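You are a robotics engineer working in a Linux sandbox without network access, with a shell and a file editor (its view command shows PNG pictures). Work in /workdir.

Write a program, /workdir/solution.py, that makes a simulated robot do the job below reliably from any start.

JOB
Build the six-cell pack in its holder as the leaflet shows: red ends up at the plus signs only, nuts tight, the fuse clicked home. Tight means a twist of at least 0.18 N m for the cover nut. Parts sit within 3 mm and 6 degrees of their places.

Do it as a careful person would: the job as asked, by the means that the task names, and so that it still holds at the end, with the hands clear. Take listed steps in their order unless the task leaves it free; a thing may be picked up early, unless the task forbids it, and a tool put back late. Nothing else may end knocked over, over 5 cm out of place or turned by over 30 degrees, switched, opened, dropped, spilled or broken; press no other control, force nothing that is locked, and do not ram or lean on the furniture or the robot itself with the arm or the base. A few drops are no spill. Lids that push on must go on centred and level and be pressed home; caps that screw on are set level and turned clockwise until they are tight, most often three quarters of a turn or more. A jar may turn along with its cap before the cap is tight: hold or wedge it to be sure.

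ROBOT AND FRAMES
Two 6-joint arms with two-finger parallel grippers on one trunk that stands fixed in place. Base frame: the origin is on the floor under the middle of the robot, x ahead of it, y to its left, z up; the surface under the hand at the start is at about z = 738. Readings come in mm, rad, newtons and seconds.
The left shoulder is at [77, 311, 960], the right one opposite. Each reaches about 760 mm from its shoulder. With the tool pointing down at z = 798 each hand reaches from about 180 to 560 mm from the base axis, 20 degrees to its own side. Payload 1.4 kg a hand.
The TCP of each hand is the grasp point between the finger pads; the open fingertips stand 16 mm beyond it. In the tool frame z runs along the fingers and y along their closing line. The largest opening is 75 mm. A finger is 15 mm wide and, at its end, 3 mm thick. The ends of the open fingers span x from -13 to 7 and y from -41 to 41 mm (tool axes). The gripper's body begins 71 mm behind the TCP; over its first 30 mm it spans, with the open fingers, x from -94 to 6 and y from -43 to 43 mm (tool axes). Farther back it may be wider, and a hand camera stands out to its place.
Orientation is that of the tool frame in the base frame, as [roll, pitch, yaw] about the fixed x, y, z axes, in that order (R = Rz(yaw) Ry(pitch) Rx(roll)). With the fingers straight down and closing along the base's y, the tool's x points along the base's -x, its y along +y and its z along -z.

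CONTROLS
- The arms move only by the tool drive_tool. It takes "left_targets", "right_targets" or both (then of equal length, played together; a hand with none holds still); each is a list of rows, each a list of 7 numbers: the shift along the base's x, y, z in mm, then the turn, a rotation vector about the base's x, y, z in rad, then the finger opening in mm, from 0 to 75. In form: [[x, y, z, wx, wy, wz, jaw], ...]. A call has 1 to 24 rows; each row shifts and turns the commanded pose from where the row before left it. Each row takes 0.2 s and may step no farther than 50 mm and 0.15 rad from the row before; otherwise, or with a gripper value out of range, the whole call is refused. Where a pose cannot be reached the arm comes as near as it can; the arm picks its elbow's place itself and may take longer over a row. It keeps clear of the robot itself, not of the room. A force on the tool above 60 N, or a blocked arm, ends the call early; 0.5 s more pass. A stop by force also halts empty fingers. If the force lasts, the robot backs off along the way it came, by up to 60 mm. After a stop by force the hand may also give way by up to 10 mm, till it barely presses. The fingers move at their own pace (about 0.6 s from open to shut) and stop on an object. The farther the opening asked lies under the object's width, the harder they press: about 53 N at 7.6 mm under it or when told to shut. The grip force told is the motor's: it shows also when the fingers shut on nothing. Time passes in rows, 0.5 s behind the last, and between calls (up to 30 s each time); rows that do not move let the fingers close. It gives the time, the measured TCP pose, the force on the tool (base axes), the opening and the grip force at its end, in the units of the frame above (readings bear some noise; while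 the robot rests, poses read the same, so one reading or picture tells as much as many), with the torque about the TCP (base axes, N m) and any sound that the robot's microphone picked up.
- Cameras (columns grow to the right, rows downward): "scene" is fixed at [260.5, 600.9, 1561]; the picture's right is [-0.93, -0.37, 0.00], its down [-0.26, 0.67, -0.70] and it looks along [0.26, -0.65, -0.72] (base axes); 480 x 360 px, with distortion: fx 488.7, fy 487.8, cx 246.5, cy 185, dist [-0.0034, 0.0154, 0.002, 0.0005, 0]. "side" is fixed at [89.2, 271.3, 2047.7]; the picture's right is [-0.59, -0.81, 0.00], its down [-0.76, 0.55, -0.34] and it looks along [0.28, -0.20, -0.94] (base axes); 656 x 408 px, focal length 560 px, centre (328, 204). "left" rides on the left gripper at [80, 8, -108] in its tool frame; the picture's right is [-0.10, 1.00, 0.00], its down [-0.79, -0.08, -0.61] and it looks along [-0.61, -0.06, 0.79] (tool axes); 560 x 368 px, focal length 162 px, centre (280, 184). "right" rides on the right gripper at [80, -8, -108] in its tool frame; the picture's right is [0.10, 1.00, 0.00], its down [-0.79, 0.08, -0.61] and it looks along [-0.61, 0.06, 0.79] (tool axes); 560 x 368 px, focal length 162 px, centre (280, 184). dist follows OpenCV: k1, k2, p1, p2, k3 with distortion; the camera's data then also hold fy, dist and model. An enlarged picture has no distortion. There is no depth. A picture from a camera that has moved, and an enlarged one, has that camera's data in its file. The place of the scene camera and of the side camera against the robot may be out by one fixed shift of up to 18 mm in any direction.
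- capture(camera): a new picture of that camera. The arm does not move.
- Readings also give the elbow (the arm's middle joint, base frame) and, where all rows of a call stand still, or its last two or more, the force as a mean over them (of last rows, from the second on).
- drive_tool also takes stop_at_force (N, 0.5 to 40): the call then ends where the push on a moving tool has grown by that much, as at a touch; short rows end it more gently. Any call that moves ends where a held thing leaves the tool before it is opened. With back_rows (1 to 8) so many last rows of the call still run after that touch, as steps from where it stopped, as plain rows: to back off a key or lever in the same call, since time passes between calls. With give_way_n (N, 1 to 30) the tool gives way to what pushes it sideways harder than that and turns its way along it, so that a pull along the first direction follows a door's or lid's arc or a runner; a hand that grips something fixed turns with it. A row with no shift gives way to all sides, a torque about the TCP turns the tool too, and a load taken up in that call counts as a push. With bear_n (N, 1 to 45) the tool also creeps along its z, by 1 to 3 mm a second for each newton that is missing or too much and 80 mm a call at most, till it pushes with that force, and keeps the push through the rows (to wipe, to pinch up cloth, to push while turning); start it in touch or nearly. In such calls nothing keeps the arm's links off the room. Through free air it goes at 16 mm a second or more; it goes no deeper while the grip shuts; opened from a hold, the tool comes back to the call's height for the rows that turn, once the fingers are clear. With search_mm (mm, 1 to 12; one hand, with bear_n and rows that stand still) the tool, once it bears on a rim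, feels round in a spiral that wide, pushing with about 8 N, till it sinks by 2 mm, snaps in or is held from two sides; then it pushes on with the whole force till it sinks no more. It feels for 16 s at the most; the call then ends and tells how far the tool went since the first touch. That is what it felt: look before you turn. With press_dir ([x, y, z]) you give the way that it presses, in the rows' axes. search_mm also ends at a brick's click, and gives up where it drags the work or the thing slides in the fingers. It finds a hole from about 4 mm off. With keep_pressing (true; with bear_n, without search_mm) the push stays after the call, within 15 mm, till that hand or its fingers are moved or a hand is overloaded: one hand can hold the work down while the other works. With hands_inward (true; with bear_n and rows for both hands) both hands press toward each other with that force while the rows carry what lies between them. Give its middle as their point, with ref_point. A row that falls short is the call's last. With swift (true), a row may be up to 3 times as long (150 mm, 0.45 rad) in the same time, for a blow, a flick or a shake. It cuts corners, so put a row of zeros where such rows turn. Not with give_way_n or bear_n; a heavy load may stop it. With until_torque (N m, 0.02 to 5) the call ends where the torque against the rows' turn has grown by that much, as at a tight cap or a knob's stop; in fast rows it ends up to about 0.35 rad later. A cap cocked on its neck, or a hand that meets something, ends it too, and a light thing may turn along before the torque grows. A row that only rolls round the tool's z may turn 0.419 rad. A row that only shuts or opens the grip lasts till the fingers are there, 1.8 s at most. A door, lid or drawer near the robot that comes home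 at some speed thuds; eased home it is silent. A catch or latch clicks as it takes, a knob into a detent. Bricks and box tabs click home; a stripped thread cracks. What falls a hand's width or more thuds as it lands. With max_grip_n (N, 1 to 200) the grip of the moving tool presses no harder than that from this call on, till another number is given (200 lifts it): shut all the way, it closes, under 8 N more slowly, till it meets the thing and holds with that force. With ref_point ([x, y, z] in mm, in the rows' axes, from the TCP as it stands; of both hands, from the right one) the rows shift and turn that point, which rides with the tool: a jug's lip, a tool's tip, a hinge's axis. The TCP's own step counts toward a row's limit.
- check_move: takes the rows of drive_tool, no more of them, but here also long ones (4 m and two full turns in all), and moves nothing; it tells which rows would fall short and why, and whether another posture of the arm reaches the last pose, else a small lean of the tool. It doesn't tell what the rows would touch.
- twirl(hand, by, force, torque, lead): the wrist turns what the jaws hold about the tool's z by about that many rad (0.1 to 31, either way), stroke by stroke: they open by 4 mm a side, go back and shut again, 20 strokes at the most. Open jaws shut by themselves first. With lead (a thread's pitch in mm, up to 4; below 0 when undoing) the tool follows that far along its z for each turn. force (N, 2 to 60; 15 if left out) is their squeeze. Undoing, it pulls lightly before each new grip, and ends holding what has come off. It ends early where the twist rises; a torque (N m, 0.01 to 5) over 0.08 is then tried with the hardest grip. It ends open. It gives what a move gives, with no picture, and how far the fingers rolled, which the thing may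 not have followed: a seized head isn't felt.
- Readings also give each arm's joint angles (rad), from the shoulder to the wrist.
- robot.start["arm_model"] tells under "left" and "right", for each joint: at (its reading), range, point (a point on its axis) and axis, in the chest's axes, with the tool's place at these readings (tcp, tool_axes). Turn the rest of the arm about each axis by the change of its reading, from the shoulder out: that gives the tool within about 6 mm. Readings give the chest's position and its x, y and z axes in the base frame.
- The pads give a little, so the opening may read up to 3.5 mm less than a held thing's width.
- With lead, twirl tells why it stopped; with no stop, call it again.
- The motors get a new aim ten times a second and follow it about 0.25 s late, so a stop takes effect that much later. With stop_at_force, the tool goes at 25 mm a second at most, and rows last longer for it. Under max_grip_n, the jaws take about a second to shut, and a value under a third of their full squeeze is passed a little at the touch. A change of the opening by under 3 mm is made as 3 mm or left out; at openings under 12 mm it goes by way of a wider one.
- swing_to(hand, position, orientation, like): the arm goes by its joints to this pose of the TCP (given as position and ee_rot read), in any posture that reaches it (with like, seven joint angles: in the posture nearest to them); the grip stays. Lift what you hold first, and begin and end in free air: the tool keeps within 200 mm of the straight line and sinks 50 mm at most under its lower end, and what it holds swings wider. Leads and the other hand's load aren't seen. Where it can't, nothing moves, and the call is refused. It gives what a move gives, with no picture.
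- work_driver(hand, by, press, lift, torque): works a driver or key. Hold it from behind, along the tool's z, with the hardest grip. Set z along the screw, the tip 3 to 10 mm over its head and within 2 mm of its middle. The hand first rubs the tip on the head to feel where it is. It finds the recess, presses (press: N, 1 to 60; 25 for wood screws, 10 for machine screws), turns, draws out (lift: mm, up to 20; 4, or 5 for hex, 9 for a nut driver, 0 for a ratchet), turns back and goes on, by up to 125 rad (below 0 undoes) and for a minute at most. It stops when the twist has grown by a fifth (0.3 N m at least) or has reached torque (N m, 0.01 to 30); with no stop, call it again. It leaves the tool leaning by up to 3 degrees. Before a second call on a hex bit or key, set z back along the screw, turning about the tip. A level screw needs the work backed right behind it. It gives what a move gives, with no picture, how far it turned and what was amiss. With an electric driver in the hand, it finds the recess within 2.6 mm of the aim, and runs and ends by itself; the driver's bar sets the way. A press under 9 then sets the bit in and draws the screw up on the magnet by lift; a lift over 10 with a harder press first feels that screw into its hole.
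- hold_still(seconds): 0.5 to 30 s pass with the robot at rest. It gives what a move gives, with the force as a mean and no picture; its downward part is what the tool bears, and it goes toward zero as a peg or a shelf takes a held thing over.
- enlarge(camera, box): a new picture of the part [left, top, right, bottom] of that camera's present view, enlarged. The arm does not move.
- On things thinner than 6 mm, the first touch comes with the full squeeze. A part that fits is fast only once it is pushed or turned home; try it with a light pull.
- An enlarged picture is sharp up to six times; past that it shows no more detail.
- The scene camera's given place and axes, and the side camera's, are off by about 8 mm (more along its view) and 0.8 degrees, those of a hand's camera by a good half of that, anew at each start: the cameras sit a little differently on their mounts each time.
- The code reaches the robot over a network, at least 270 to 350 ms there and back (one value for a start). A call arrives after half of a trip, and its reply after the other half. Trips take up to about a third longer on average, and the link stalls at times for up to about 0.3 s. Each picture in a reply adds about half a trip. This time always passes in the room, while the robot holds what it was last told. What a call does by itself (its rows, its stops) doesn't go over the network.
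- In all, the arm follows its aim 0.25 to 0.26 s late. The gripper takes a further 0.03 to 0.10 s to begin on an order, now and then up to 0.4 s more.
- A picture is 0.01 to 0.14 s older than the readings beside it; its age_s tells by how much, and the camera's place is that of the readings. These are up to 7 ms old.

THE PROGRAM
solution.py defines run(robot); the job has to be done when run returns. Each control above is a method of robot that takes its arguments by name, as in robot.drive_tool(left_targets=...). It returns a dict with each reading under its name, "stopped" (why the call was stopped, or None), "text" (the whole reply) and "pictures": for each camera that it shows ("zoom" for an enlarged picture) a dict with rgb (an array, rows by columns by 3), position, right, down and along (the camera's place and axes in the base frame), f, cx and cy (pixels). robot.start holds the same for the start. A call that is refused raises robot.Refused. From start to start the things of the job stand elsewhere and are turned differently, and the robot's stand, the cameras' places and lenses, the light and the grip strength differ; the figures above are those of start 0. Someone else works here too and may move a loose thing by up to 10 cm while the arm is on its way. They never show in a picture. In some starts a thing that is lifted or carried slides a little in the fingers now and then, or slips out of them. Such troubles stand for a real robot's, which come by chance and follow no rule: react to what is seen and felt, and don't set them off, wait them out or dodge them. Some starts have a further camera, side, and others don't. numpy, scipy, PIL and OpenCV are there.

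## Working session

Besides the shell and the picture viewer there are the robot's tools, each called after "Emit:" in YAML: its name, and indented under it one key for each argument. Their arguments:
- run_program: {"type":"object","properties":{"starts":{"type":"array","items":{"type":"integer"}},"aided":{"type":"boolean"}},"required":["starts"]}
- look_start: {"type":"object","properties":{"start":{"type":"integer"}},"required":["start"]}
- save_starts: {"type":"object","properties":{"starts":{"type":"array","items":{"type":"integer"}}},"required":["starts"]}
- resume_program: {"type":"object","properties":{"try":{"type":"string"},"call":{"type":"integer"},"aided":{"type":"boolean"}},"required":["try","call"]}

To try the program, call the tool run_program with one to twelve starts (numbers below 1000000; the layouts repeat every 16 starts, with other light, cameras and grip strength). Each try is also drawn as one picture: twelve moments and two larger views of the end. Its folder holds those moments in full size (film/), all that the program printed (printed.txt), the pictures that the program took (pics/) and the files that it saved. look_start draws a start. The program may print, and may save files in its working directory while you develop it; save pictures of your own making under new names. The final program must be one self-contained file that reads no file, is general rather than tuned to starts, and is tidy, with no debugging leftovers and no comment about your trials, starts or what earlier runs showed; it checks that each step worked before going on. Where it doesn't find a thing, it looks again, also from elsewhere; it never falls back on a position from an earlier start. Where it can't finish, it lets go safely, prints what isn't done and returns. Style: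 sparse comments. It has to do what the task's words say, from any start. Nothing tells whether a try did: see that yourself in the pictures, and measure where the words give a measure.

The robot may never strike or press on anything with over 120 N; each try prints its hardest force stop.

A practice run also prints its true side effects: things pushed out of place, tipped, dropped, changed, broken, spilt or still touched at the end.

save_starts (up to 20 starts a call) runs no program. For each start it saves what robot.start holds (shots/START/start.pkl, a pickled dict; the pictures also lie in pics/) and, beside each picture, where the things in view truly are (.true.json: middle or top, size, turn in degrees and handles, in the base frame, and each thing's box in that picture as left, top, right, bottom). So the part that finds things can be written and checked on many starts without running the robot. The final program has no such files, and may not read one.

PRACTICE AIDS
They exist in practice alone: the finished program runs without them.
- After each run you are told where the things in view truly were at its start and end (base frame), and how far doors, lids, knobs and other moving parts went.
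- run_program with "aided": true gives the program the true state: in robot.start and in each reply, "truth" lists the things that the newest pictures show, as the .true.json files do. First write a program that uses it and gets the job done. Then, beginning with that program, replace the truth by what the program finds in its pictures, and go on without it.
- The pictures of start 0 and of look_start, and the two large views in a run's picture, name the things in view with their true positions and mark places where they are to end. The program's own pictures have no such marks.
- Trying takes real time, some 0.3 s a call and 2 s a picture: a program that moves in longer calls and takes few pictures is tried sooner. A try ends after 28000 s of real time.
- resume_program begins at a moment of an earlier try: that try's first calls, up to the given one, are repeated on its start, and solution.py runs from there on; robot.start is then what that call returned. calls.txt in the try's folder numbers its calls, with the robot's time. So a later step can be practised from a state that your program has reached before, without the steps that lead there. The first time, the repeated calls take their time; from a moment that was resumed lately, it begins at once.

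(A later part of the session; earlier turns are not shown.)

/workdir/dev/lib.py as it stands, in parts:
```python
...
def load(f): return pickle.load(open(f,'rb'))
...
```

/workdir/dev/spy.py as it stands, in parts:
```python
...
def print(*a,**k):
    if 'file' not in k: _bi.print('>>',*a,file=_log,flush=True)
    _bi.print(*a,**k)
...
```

```bash
cd /workdir && python - <<'E'
import pickle
R=[]
with open('runs/024_start0/rows.pkl','rb') as f:
    while True:
        try: R.append(pickle.load(f))
        except EOFError: break
print(R[-5][2].keys()); print(R[-5][2]['text'][-900:])
import collections
print(collections.Counter(tuple(r[2].keys()) for r in R).values(), set(len(r[2]['text'].split('\n')) for r in R))
E
grep -E "^#" runs/024_start0/log.txt | sed 's/\[ */[/g; s/  */ /g; s/{.*}//; s/ r run<run//' | cut -c1-170 | awk 'NR>56' | head -42; cd dev; python see.py 024 3 1 8p 29p 52p 74p 94p 116p
```

```text
dict_keys(['stopped', 'text', 'time', 'left_position', 'left_ee_rot', 'left_contact_force', 'left_torque', 'left_width', 'left_grip_force', 'left_joint angles', 'left_elbow', 'right_position', 'right_ee_rot', 'right_contact_force', 'right_torque', 'right_width', 'right_grip_force', 'right_joint angles', 'right_elbow', "right joints allow a turn about the tool's z of", 'chest position', 'chest axes'])
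time: 1207.3
left_position: [259.0, 398.5, 953.2]
left_ee_rot: [-3.126, 0.04, -2.943]
left_contact_force: [-0.9, -0.3, -0.1]
left_torque: [0.04, 0.0, 0.02]
left_width: 75.0
left_grip_force: 0.1
left_joint angles: [-0.431, -0.056, 0.0, 1.981, 1.182, 1.546, -0.234]
left_elbow: [65.0, 302.0, 1224.0]
right_position: [527.1, -117.5, 844.2]
right_ee_rot: [-3.087, 1.307, 3.019]
right_contact_force: [-1.2, -1.8, -0.6]
right_torque: [0.07, -0.15, 0.21]
right_width: 16.2
right_grip_force: 53.0
right_joint angles: [0.579, 0.653, 0.0, 2.171, -0.899, 2.297, 0.227]
right_elbow: [210.8, -201.1, 1169.9]
right joints allow a turn about the tool's z of: [1.745, -2.269]
chest position: [-0.0, 0.0, 959.9]
chest axes: [[1.0, 0.0, 0.0], [0.0, 1.0, 0.0], [0.0, 0.0, 1.0]]
dict_values([79, 22]) {20, 22}
#70 n4 [516.3 -122.8 845.8] y50 t45 miss[1.4 -1.7 -0.7] F[0 -1 0] M[0.04 0.08 0.07] w27.9/0 
#71 r trim<run n1 [516.3 -122.8 845.8] y50 t45 miss[0.6 -0.2 -0.8] F[1 0 0] M[-0.04 0.05 0.03] w27.9/0 
#73 r grip<run n1 [516.3 -122.8 845.8] y50 t45 miss[-0.4 0.6 -0.6] F[2 0 1] M[0.03 -0.04 0.06] w16.5/53 
#75 n3 [515.4 -121.8 845.8] y35 t45 miss[0.2 1.5 -0.3] F[4 1 1] M[0.03 0.09 0.26] w16.7/53 
#76 n3 [514.8 -120.7 845.8] y20 t45 miss[1.6 1.6 -0.5] F[1 -1 0] M[-0.06 -0.04 0.07] w15.8/52 
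#77 n3 [514.5 -119.4 845.8] y5 t45 miss[0.9 1.7 -0.4] F[0 -3 0] M[0.04 -0.01 0.41] w15.8/53 
#78 n3 [514.6 -118.1 845.8] y-10 t45 miss[0.3 1.1 -0.3] F[-5 -5 0] M[0.17 -0.03 0.48] w16.7/53 
#79 n3 [515. -116.9 845.8] y-25 t45 miss[0.4 1.1 -0.4] F[-4 -4 0] M[0.08 -0.02 0.19] w16.7/53 
#80 n3 [515.7 -115.8 845.8] y-40 t45 miss[0.4 1.4 -0. ] F[-3 -3 0] M[-0.04 0.02 0.13] w15.5/53 
#82 r grip<run n1 [515.7 -115.8 845.8] y-40 t45 miss[1.3 1.3 0.6] F[-1 -1 0] M[-0.02 0.04 0.01] w27.6/0 
#83 n1 [515.7 -115.8 860.8] y-40 t45 miss[0.3 0.7 -6. ] F[5 4 -1] M[0.01 0. 0.07] w27.6/0 
#84 n21 [517.4 -120.7 856.8] y40 t65 miss[-0.9 1.6 0.8] F[-2 0 -3] M[0.01 -0.03 -0.1 ] w27.6/0 
#86 n4 [516.3 -120.7 842.6] y40 t65 miss[0.8 1.7 2.3] F[0 0 0] M[0.02 0.05 -0.04] w27.6/0 
#87 r trim<run n1 [516.3 -120.7 842.6] y40 t65 miss[0.1 0.8 -0.2] F[3 1 0] M[-0.03 0.07 -0.02] w27.6/0 
#88 r grip<run n1 [516.3 -120.7 842.6] y40 t65 miss[0.7 0.1 0.1] F[0 0 0] M[0.05 -0.05 0.03] w16.4/53 
#89 n6 [517.5 -121.5 842.6] y70 t65 miss[0.9 -0.6 -0.8] F[-2 2 0] M[-0.07 0.07 -0.29] w16.0/53 
#90 r grip<run n1 [517.5 -121.5 842.6] y70 t65 miss[-0.1 0.4 -0.4] F[-2 1 0] M[0.01 -0.02 -0.06] w27.9/0 
#91 n4 [516.7 -121. 842.6] y50 t65 miss[0.4 -0.3 0.2] F[3 0 0] M[-0.01 0.05 0.06] w27.9/0 
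#93 r grip<run n1 [516.7 -121. 842.6] y50 t65 miss[-0.2 -0.2 -0. ] F[1 0 0] M[0.03 -0.03 0.04] w16.5/53 
#95 n3 [516.2 -120.5 842.6] y35 t65 miss[-1.2 0.4 0.1] F[0 -1 0] M[0.08 -0.04 0.24] w16.5/53 
#96 n3 [515.9 -119.8 842.6] y20 t65 miss[-1. 0.2 0.5] F[-1 -2 2] M[0.09 0.06 0.29] w16.7/53 
#97 n3 [515.7 -119.2 842.6] y5 t65 miss[-1.8 0.2 0.1] F[-3 -4 0] M[0.11 -0.11 0.26] w16.7/53 
#98 n3 [515.7 -118.4 842.6] y-10 t65 miss[-1.3 0.1 0.1] F[-5 -4 3] M[0.19 -0.04 0.28] w16.7/53 
#99 n3 [515.9 -117.8 842.6] y-25 t65 miss[-1.3 -0.6 0.6] F[-2 -1 2] M[0.01 -0.03 0.19] w16.7/53 
#100 n3 [516.3 -117.2 842.6] y-40 t65 miss[1.1 -0.4 0.7] F[-2 -4 1] M[-0.08 0.07 -0.01] w16.0/53 
#102 r grip<run n1 [516.3 -117.2 842.6] y-40 t65 miss[1.6 0.1 0.4] F[-1 -2 1] M[-0.02 0.02 0.02] w28.0/0 
#103 n1 [516.3 -117.2 857.6] y-40 t65 miss[-2. -3.3 -10.4] F[0 0 -2] M[0. -0.05 0.02] w28.0/0 
#104 n20 [521.4 -116.4 855.3] y40 t75 miss[-2.7 -0.6 -1.5] F[0 1 2] M[-0.04 0.08 -0.08] w28.0/0 
#106 n4 [521.4 -116.2 840.5] y40 t75 miss[-1.8 -0.5 0.6] F[-2 0 2] M[0.03 0.02 0.01] w28.0/0 
#107 r trim<run n1 [521.4 -116.2 840.5] y40 t75 miss[1.2 0.3 0.9] F[1 1 -1] M[0.05 0.07 -0.03] w28.0/0 
#108 r trim<run n1 [521.4 -116.2 840.5] y40 t75 miss[0.9 0.7 0.6] F[-1 0 0] M[0.01 0.03 0.02] w28.0/0 
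#109 r grip<run n1 [521.4 -116.2 840.5] y40 t75 miss[0.8 0.8 0.6] F[-1 0 0] M[0.04 -0.03 -0.03] w15.5/53 
#110 n6 [519.8 -115.1 840.5] y70 t75 miss[1.9 1.4 -0. ] F[-1 3 0] M[0.21 -0.05 -0.29] w15.1/53 
#111 r grip<run n1 [519.8 -115.1 840.5] y70 t75 miss[1.3 0.7 0. ] F[0 1 0] M[-0.05 -0.07 -0.08] w28.1/0 
#112 n4 [520.9 -115.7 840.5] y50 t75 miss[1.8 -0.7 0.5] F[1 0 0] M[0. 0. 0.08] w28.1/0 
#113 r trim<run n1 [520.9 -115.7 840.5] y50 t75 miss[-0.2 0.5 0.5] F[1 0 0] M[0.01 0.01 0.03] w28.1/0 
#115 r grip<run n1 [520.9 -115.7 840.5] y50 t75 miss[-0.5 0.8 0.5] F[0 0 0] M[0.07 -0.14 0.03] w16.2/52 
#117 n3 [521.6 -116.5 840.5] y35 t75 miss[-0.6 1.3 1.3] F[0 -1 0] M[0.18 -0.21 0.3 ] w16.2/54 
#118 n3 [522.1 -117.4 840.5] y20 t75 miss[-0.5 0.8 1. ] F[-2 -2 1] M[0.03 -0.09 0.17] w16.2/53 
#119 n3 [522.3 -118.4 840.5] y5 t75 miss[-0.6 0.6 1.3] F[0 -2 0] M[0.04 -0.26 0.32] w16.2/53 
#120 n3 [522.3 -119.4 840.5] y-10 t75 miss[-0.5 0.1 0.8] F[-1 -2 -1] M[0.07 -0.15 0.21] w16.2/53 
#121 n3 [522. -120.3 840.5] y-25 t75 miss[0.3 -0.1 0.3] F[-2 -3 1] M[0.02 -0.1 0.16] w16.2/53 
```

View /workdir/out/a.png

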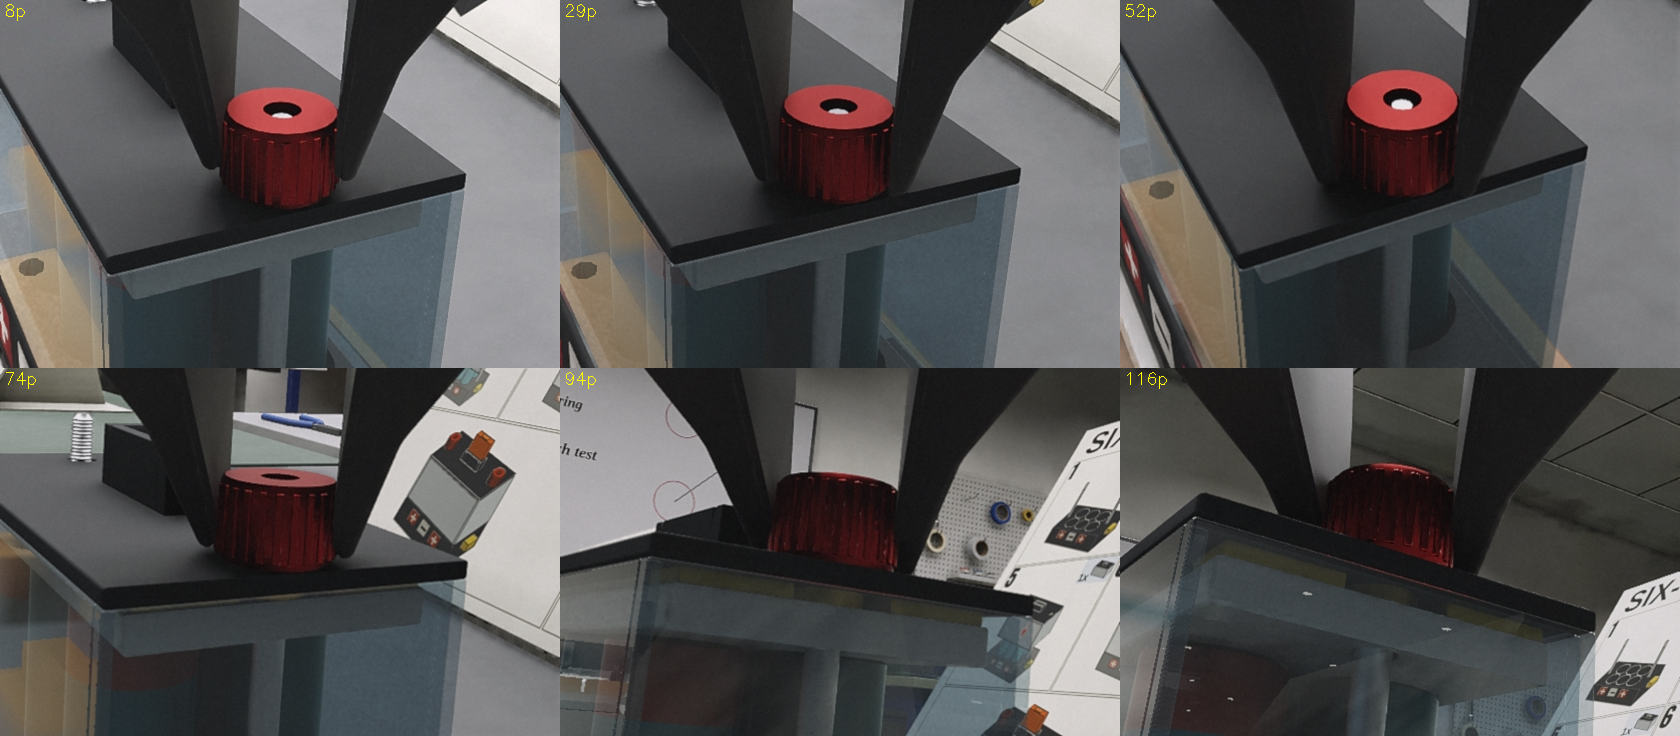

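```bash
cd /workdir && ls src exp dev && wc -l src/*.py exp/*.py
```

```text
dev:
__pycache__
arm0.py
armerr.py
bias.py
build.py
cal0.py
feas.py
fitboard.py
fitcase.py
fitcover.py
fitfing.py
fitparts.py
fric.py
hyst.py
kin.py
kin0.py
layouts.py
lib.py
mont.py
plot.py
see.py
spy.py
steps.py
tile.py
tri0.py

exp:
common.py
e1.py
e10.py
e11.py
e12.py
e2.py
e3.py
e4.py
e5.py
e6.py
e7.py
e8.py
e9.py

src:
a_geom.py
b_vision.py
c_shapes.py
d_arm.py
e_plan.py
f_bench.py
  133 src/a_geom.py
  302 src/b_vision.py
   63 src/c_shapes.py
  161 src/d_arm.py
  175 src/e_plan.py
  105 src/f_bench.py
  153 exp/common.py
   26 exp/e1.py
   19 exp/e10.py
   11 exp/e11.py
   17 exp/e12.py
   18 exp/e2.py
   16 exp/e3.py
   18 exp/e4.py
   10 exp/e5.py
   36 exp/e6.py
   11 exp/e7.py
    8 exp/e8.py
    8 exp/e9.py
 1290 total
```

```bash
cd /workdir && cat src/a_geom.py src/b_vision.py
```

```text
"""Builds the six-cell pack: cells, contact board, cover, nuts, fuse."""
import collections
import functools
import itertools
import operator

import cv2
import numpy as np
from scipy.optimize import least_squares
from scipy.spatial import ConvexHull
from scipy.spatial.transform import Rotation

# ---------------------------------------------------------------- geometry

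EX, EY, EZ = np.eye(3)
norm = np.linalg.norm
rad = np.radians


def unit(v):
    return v / np.maximum(norm(v, axis=-1, keepdims=True), 1e-9)


def rot(v):
    return Rotation.from_rotvec(v).as_matrix()


def rotvec(R):
    return Rotation.from_matrix(R[:3, :3]).as_rotvec()


def pose(p=(0, 0, 0), R=np.eye(3)):
    T = np.eye(4)
    T[:3, :3], T[:3, 3] = R, p
    return T


def flat(p, yaw=0.0):
    return pose(p, rot(EZ * yaw))


def inv(T):
    return pose(-T[:3, :3].T @ T[:3, 3], T[:3, :3].T)


def apply(T, X):
    return np.asarray(X, float) @ T[:3, :3].T + T[:3, 3]


def twist(v):
    return pose(v[:3], rot(v[3:]))


def untwist(T):
    return np.r_[T[:3, 3], rotvec(T)]


def shifted(T, d):
    return pose(T[:3, 3] + d, T[:3, :3])


def turned(T, v, about):
    return pose(about + rot(v) @ (T[:3, 3] - about), rot(v) @ T[:3, :3])


def between(a, b):
    """The shortest rotation vector that takes direction a to direction b."""
    c = np.cross(a, b)
    return unit(c) * np.arctan2(norm(c), a @ b)


def wrap(a, period=2 * np.pi):
    return (a + period / 2) % period - period / 2


def heading(v):
    return np.arctan2(v[1], v[0])


def tool(p, yaw, tilt):
    """Fingers closing level, leaning by tilt toward the heading yaw."""
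    return pose(p, rot(EZ * yaw) @ rot(-EY * tilt) @ np.diag([-1.0, 1.0, -1.0]))


# -------------------------------------------------------------- kinematics

SIDE = {"left": 1.0, "right": -1.0}
Q_LOW = np.array([-2.58, -1.535, 0.55, -1.535, 0.035, -2.059])
Q_HIGH = np.array([3.01, 2.059, 3.054, 1.535, 3.106, 2.059])
FLANGE = pose((-44, 0, -166.3), np.diag([-1.0, 1.0, -1.0]))


def links(hand, q):
    s, a = SIDE[hand], q - np.pi / 2
    steps = [((60, 300 * s, 960), -s * q[0] * EZ), ((20, 0, 0), q[1] * EY), ((0, 0, 264), a[2] * EY),
             ((245, 0, 60), a[3] * EY), ((0, 0, -74), s * a[4] * EX), ((0, 0, 0), s * q[5] * EZ)]
    turns = rot([v for _, v in steps])
    frames = [pose(p, R) for (p, _), R in zip(steps, turns)] + [FLANGE]
    return list(itertools.accumulate(frames, np.matmul))


def forward(hand, q):
    return links(hand, q)[-1]


def levers(hand, q):
    """Takes a force and torque at the tool (N, N m) to the torques in the joints."""
    frames, s = np.array(links(hand, q)), SIDE[hand]
    axes = np.einsum("nij,nj->ni", frames[:6, :3, :3], (-s * EZ, EY, EY, EY, s * EX, s * EZ))
    return np.c_[np.cross(axes, frames[6, :3, 3] - frames[:6, :3, 3]) / 1000, axes]


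def joints(hand, T):
    s, fore = SIDE[hand], np.hypot(245, 60)
    wrist = T[:3, 3] - 166.3 * T[:3, 2] - 44 * T[:3, 0] - (60, 300 * s, 960)
    azimuth = heading(wrist)
    wrist, x, z = np.array([wrist, T[:3, 0], T[:3, 2]]) @ rot(EZ * azimuth)
    pitch, lean = np.arctan2(-z[0], -z[2]), np.arcsin(np.clip(z[1], -1, 1))
    out, up = wrist[0] + 74 * np.sin(pitch) - 20, wrist[2] + 74 * np.cos(pitch)
    span = np.hypot(out, up)
    if not 60 < span < 264 + fore:
        return None
    shoulder = np.arctan2(out, up) - np.arccos((264**2 + span**2 - fore**2) / (2 * 264 * span))
    elbow = np.pi - np.arccos((264**2 + fore**2 - span**2) / (2 * 264 * fore)) + np.arctan2(60, 245)
    x = x @ rot(EY * pitch) @ rot(EX * lean)
    return np.array([-s * azimuth, shoulder, elbow, pitch - shoulder - elbow + np.pi,
                     np.pi / 2 + s * lean, s * heading(-x)])


def leeway(hand, T):
    """How far (rad) the tightest joint is from its end at this pose."""
    q = joints(hand, T)
    return -1.0 if q is None else min((q - Q_LOW).min(), (Q_HIGH - q).min())


# ------------------------------------------------- shapes and model fitting

PAINT = {
    "table": (125, 125, 128), "wood": (205, 160, 122), "block": (170, 138, 88), "white": (228, 228, 228),
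    "case": (74, 74, 77), "hole": (22, 22, 22), "red": (200, 52, 50), "yellow": (235, 205, 85),
    "teal": (45, 125, 140), "green": (45, 125, 75), "orange": (245, 140, 50), "brass": (150, 120, 40),
    "lid": (68, 70, 75), "glass": (125, 140, 148), "finger": (38, 38, 38), "metal": (np.nan,) * 3,
}


def tone(rgb):
    return np.log(np.asarray(rgb, np.float32) + 14.0)


class Solid:
    """A convex piece: its bounding planes, and points along the edges that are worth looking for."""

    def __init__(self, corners, paint, lines=(), step=1.5):
        self.corners = np.array(corners, float)
        planes = ConvexHull(self.corners).equations
        planes = planes[np.unique(planes.round(5), axis=0, return_index=True)[1]]
        self.normals, self.offsets = planes[:, :3], -planes[:, 3]
        self.middle = self.corners.mean(0)
        self.radius = norm(self.corners - self.middle, axis=1).max()
        self.paint = np.array(PAINT[paint], float)
        self.points, self.tangents, self.barrel = np.zeros((0, 3)), np.zeros((0, 3)), None
        for a, b in lines:
            a, b = np.array(a, float), np.array(b, float)
            n = max(2, int(round(norm(b - a) / step)))
            self.add(a + np.outer((np.arange(n) + 0.5) / n, b - a), np.tile(unit(b - a), (n, 1)))

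    def add(self, points, tangents):
        self.points, self.tangents = np.vstack([self.points, points]), np.vstack([self.tangents, tangents])

    def edges(self, eye):
        if self.barrel is None:
            return self.points, self.tangents
        x, y, r, heights = self.barrel
        to_eye = eye[:2] - (x, y)
        spread = np.arccos(min(1.0, r / max(norm(to_eye), 1e-6)))
        sides = [np.c_[np.tile((x + r * np.cos(a), y + r * np.sin(a)), (len(heights), 1)), heights]
                 for a in (heading(to_eye) - spread, heading(to_eye) + spread)]
        return np.vstack([self.points, *sides]), np.vstack([self.tangents, np.tile(EZ, (2 * len(heights), 1))])


def box(middle, size, paint, step=1.5, quiet=False):
    signs = np.array(list(itertools.product((-1, 1), repeat=3)))
    corners = np.array(middle) + signs * np.array(size) / 2
    thin = int(np.argmin(size))
    lines = [(corners[i], corners[j]) for i, j in itertools.combinations(range(8), 2)
             if (signs[i] != signs[j]).sum() == 1
             and (size[thin] > 0.3 or signs[i, thin] == signs[j, thin] == np.sign(middle[thin]))]
    return Solid(corners, paint, () if quiet else lines, step)


def drum(x, y, r, z0, z1, paint, step=1.5, rims=(0, 1), sides=True):
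    a = np.arange(24) * np.pi / 12
    solid = Solid([(x + r * np.cos(t), y + r * np.sin(t), z) for t in a for z in (z0, z1)], paint)
    a = np.linspace(0, 2 * np.pi, max(12, int(round(2 * np.pi * r / step))), endpoint=False)
    for z in np.array((z0, z1))[list(rims)]:
        solid.add(np.c_[x + r * np.cos(a), y + r * np.sin(a), 0 * a + z], np.c_[-np.sin(a), np.cos(a), 0 * a])
    if sides:
        n = max(2, int(round((z1 - z0) / step)))
        solid.barrel = (x, y, r, z0 + (z1 - z0) * (np.arange(n) + 0.5) / n)
    return solid


def spot(x, y, r, z, paint, step=1.2):
    return drum(x, y, r, z - 0.05, z + 0.05, paint, step, rims=(1,), sides=False)


def corners_of(shape):
    return np.vstack([s.corners for s in shape])


def cast(shape, T, eye, rays, grow=0.0):
    """Distance to the first hit along each unit ray, and the colour expected there."""
    eye, rays = apply(inv(T), eye), rays @ T[:3, :3]
    depth, colour = np.full(len(rays), np.inf), np.tile(np.array(PAINT["table"], float), (len(rays), 1))
    for s in shape:
        to_middle = s.middle - eye
        near = np.flatnonzero(to_middle @ to_middle - (rays @ to_middle) ** 2 < (s.radius + 2 * abs(grow)) ** 2)
        if not len(near):
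            continue
        slope = rays[near] @ s.normals.T
        t = (s.offsets + grow - s.normals @ eye) / np.where(abs(slope) < 1e-9, 1e-9, slope)
        enter = np.where(slope < 0, t, -np.inf)
        first = enter.max(1)
        hit = (first < np.where(slope >= 0, t, np.inf).min(1)) & (first > 0) & (first < depth[near])
        upward = s.normals[enter[hit].argmax(1)] @ T[2, :3]
        depth[near[hit]] = first[hit]
        colour[near[hit]] = np.outer(0.58 + 0.42 * np.clip(upward, -0.3, 1), s.paint)
    return depth, colour


def camera_pose(picture):
    U, _, V = np.linalg.svd(np.c_[picture["right"], picture["down"], picture["along"]])
    return pose(picture["position"], U @ V)


class View:
    """One picture, with the true pose of its camera."""

    def __init__(self, picture, T):
        self.rgb, self.T = picture["rgb"], T
        self.f = np.array([picture["f"], picture.get("fy", picture["f"])])
        self.centre = np.array([picture["cx"], picture["cy"]]) - 0.5
        self.size = np.array(self.rgb.shape[1::-1])

    def smooth(self):
        return cv2.GaussianBlur(self.rgb.astype(np.float32), (0, 0), 0.7)

    def project(self, X):
        c = apply(inv(self.T), X)
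        return self.centre + self.f * c[..., :2] / np.maximum(c[..., 2:], 1.0)

    def rays(self, uv):
        xy = (np.asarray(uv, float) - self.centre) / self.f
        return unit(np.concatenate([xy, np.ones_like(xy[..., :1])], -1)) @ self.T[:3, :3].T

    def on_level(self, uv, z):
        d = self.rays(uv)
        return self.T[:3, 3] + d * (z - self.T[2, 3]) / np.minimum(d[..., 2:], -1e-3)

    def inside(self, uv, border=3):
        return ((uv >= border) & (uv < self.size - 1 - border)).all(-1)

    def sample(self, image, uv):
        uv = uv.astype(np.float32)
        return cv2.remap(image, uv[..., 0], uv[..., 1], cv2.INTER_LINEAR, borderMode=cv2.BORDER_REPLICATE)


def shape_edges(shape, eye):
    return map(np.vstack, zip(*(s.edges(eye) for s in shape)))


class Outline:
    """The edges of a shape that a view should show, each with the change of colour across it.

    Faint edges may or may not show, as the light falls.
    """

    def __init__(self, view, shape, T, others=(), border=3):
        eye = view.T[:3, 3]
        points, tangents = shape_edges(shape, apply(inv(T), eye))
        X = apply(T, points)
        uv, reach = view.project(X), norm(X - eye, axis=1)
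        along = view.project(X + 0.1 * tangents @ T[:3, :3].T) - uv
        keep = np.flatnonzero(view.inside(uv, border) & (norm(along, axis=1) > 0.025 * view.f[0] / reach))
        for body, at, grow in [(shape, T, -0.12), *others]:
            keep = keep[cast(body, at, eye, unit(X[keep] - eye), grow)[0] > reach[keep] - 0.3]
        normal = unit(along[keep]) @ [[0, 1], [-1, 0]]
        rays = view.rays(np.vstack([uv[keep] + 1.3 * normal, uv[keep] - 1.3 * normal]))
        depth, colour = cast(shape, T, eye, rays)
        for body, at, _ in others:
            d, c = cast(body, at, eye, rays)
            behind = (d < depth) & (d > np.tile(reach[keep], 2))
            depth[behind], colour[behind] = d[behind], c[behind]
        change = np.subtract(*np.split(tone(colour), 2))
        self.faint = norm(change, axis=1) < 0.25
        self.change = np.nan_to_num(unit(change)) * ~self.faint[:, None]
        self.index, self.points, self.uv, self.normal = keep, points[keep], uv[keep], normal

    def match(self, change, some=slice(None)):
        """How well each measured change of colour (edges by anything by 3) suits its edge, 0 to 1."""
        size = norm(change, axis=-1)
        agree = np.einsum("n...c,nc->n...", change, self.change[some]) / (size + 1e-6)
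        agree[~self.change[some].any(1)] = 0.75
        return size / (size + 0.12) * np.clip(0.25 + 0.85 * agree, 0, 1)

    def candidates(self, view, span):
        """Offsets along the normals at which the picture has an edge, and their worth."""
        steps = np.arange(-span - 2, span + 2.1, 0.5)
        line = self.uv[:, None] + steps[:, None] * self.normal[:, None]
        side = (self.normal @ [[0, 1], [-1, 0]])[:, None]
        profile = sum(view.sample(view.smooth, line + k * side) for k in (-1.2, 0, 1.2)) / 3
        slope = norm(profile[:, 2:] - profile[:, :-2], axis=-1)
        before, here, after = slope[:, 1:-3], slope[:, 2:-2], slope[:, 3:-1]
        shades = tone(profile)
        worth = self.match(shades[:, 6:] - shades[:, :-6]) * ((here >= before) & (here > after))
        bend = np.minimum(before - 2 * here + after, -1e-6)
        return steps[3:-3] + 0.25 * np.clip((before - after) / bend, -1, 1), np.where(worth > 0.25, worth, 0)


def pixel_slopes(view, T, points):
    """How each point's pixel moves when the body is shifted and turned in its own axes."""
    M = inv(view.T) @ T
    c = apply(M, points)
    J = np.zeros((len(c), 2, 3))
    J[:, 0, 0], J[:, 1, 1] = view.f[0] / c[:, 2], view.f[1] / c[:, 2]
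    J[:, :, 2] = -view.f * c[:, :2] / c[:, 2:] ** 2
    J = J @ M[:3, :3]
    return np.concatenate([J, np.cross(points[:, None], J)], axis=2)


def carried(cov, T, frame):
    """Covariance of a body's pose (own axes) that rides on a frame whose pose has covariance cov."""
    M = inv(T) @ frame
    A = np.kron(np.eye(2), M[:3, :3])
    A[:3, 3:] = np.cross(M[:3, 3], M[:3, :3].T).T
    return A @ cov @ A.T


def spread(shift, turn, T=np.eye(4), frame=np.eye(4)):
    """The same for a frame that is unsure by shift (mm) and turn (deg)."""
    return carried(np.diag(np.r_[np.ones(3) * shift, np.ones(3) * rad(turn)] ** 2), T, frame)


def blend(estimates):
    """The likeliest pose, given several (pose, covariance) estimates of it."""
    origin = estimates[0][0]
    weights = [np.linalg.inv(cov) for _, cov in estimates]
    pulls = [W @ untwist(inv(origin) @ T) for W, (T, _) in zip(weights, estimates)]
    return origin @ twist(np.linalg.solve(sum(weights), sum(pulls)))


class Fit:
    """score: the share of the expected edges that were found. info: what they tell about the pose."""

    def __init__(self, T, score=0.0, count=0, info=np.zeros((6, 6))):
        self.T, self.score, self.count, self.info = T, score, count, info
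        self.good = score > 0.5 and count > 25

    def cov(self, prior=1e4 * np.eye(6)):
        return np.linalg.inv(self.info + np.linalg.inv(prior))


def refine(views, shape, T, cov, others=(), spans=(8, 4, 2.5), prior=None):
    """Pulls a pose onto the edges in the views."""
    prior, stiffness = T if prior is None else prior, np.linalg.inv(cov)
    for span in spans:
        seen = []
        for view in views:
            outline = Outline(view, shape, T, others)
            if len(outline.uv):
                J = np.einsum("nk,nkj->nj", outline.normal, pixel_slopes(view, T, outline.points))
                seen.append((J, outline.faint[:, None], *outline.candidates(view, span)))
        if not seen:
            return Fit(T)
        J, faint, offsets, worth = map(np.vstack, zip(*seen))
        worth = worth * np.where(faint, 0.7 * (span < 6), 1)
        rows, step, drift = np.arange(len(J)), np.zeros(6), untwist(inv(prior) @ T)
        for width in np.geomspace(0.6 * span, max(0.6, 0.15 * span), 8):
            miss = offsets - (J @ step)[:, None]
            weight = worth / (1 + (miss / width) ** 2) ** 2
            best = weight.argmax(1)
            miss, weight = miss[rows, best], weight[rows, best] / max(3.0, width**2)
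            info = J.T @ (J * weight[:, None])
            step += np.linalg.solve(info + stiffness, J.T @ (weight * miss) - stiffness @ (drift + step))
        T = T @ twist(step)
    found = ((abs(miss) < 1.0) & (worth[rows, best] > 0.3))[~faint[:, 0]]
    return Fit(T, found.sum() / max(1, len(found)), int(found.sum()), info)


def nudged(view, T, point, shift, cov):
    """The likeliest pose that moves the pixel of one of the body's points by shift."""
    goal = view.project(apply(T, point)) + shift
    for _ in range(3):
        J = pixel_slopes(view, T, point[None])[0]
        T = T @ twist(cov @ J.T @ np.linalg.solve(J @ cov @ J.T + np.eye(2), goal - view.project(apply(T, point))))
    return T


def slide(view, shape, guesses, cov, reach, others=(), keep=3):
    """Slides each guess across the picture by up to reach (px); gives the best (pose, guess) pairs."""
    cell = max(1.5, reach / 22)
    shades = cv2.GaussianBlur(tone(view.rgb), (0, 0), 0.75 * cell)
    slopes = np.dstack([cv2.Sobel(shades, cv2.CV_32F, *d) * 0.3 * cell for d in ((1, 0), (0, 1))])
    slopes = np.pad(slopes, ((1, 1), (1, 1), (0, 0)))
    grid = np.arange(-reach, reach + 0.1, cell)
    shifts = np.array([s for s in itertools.product(grid, grid) if norm(s) <= reach + cell])
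    results = []
    for T in guesses:
        outline = Outline(view, shape, T, others)
        some = np.flatnonzero(~outline.faint)
        if len(some) < 12:
            continue
        some = some[np.unique(np.linspace(0, len(some) - 1, 220).astype(int))]
        at = np.clip(np.rint(outline.uv[some, None] + shifts).astype(int) + 1, 0, view.size + 1)
        g, n = slopes[at[..., 1], at[..., 0]], outline.normal[some, None].astype(np.float32)
        across = g[..., :3] * n[..., :1] + g[..., 3:] * n[..., 1:]
        askew = norm(g[..., 3:] * n[..., :1] - g[..., :3] * n[..., 1:], axis=-1)
        size = norm(across, axis=-1)
        score = (outline.match(across, some) * size**2 / (size**2 + 3 * askew**2 + 1e-9)).mean(0)
        for _ in range(keep):
            k = score.argmax()
            results.append((score[k], T, outline.points.mean(0), shifts[k]))
            score[norm(shifts - shifts[k], axis=1) < 3 * cell] = -1
    results.sort(key=lambda r: -r[0])
    return [(nudged(view, T, middle, shift, cov), T) for _, T, middle, shift in results[:keep]]


def locate(view, shape, guesses, cov, slack, others=(), keep=3):
    """The best fit among the guesses, which may be off by slack (mm)."""
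    reach = slack * view.f[0] / max(40.0, apply(inv(view.T), guesses[0][:3, 3])[2])
    spans = (max(6.0, reach / 6), 5, 2.5)
    fits = [refine([view], shape, T, cov, others, spans, guess)
            for T, guess in slide(view, shape, guesses, cov, reach, others, keep)]
    return max(fits, key=lambda f: f.score * np.sqrt(f.count), default=Fit(guesses[0]))
```

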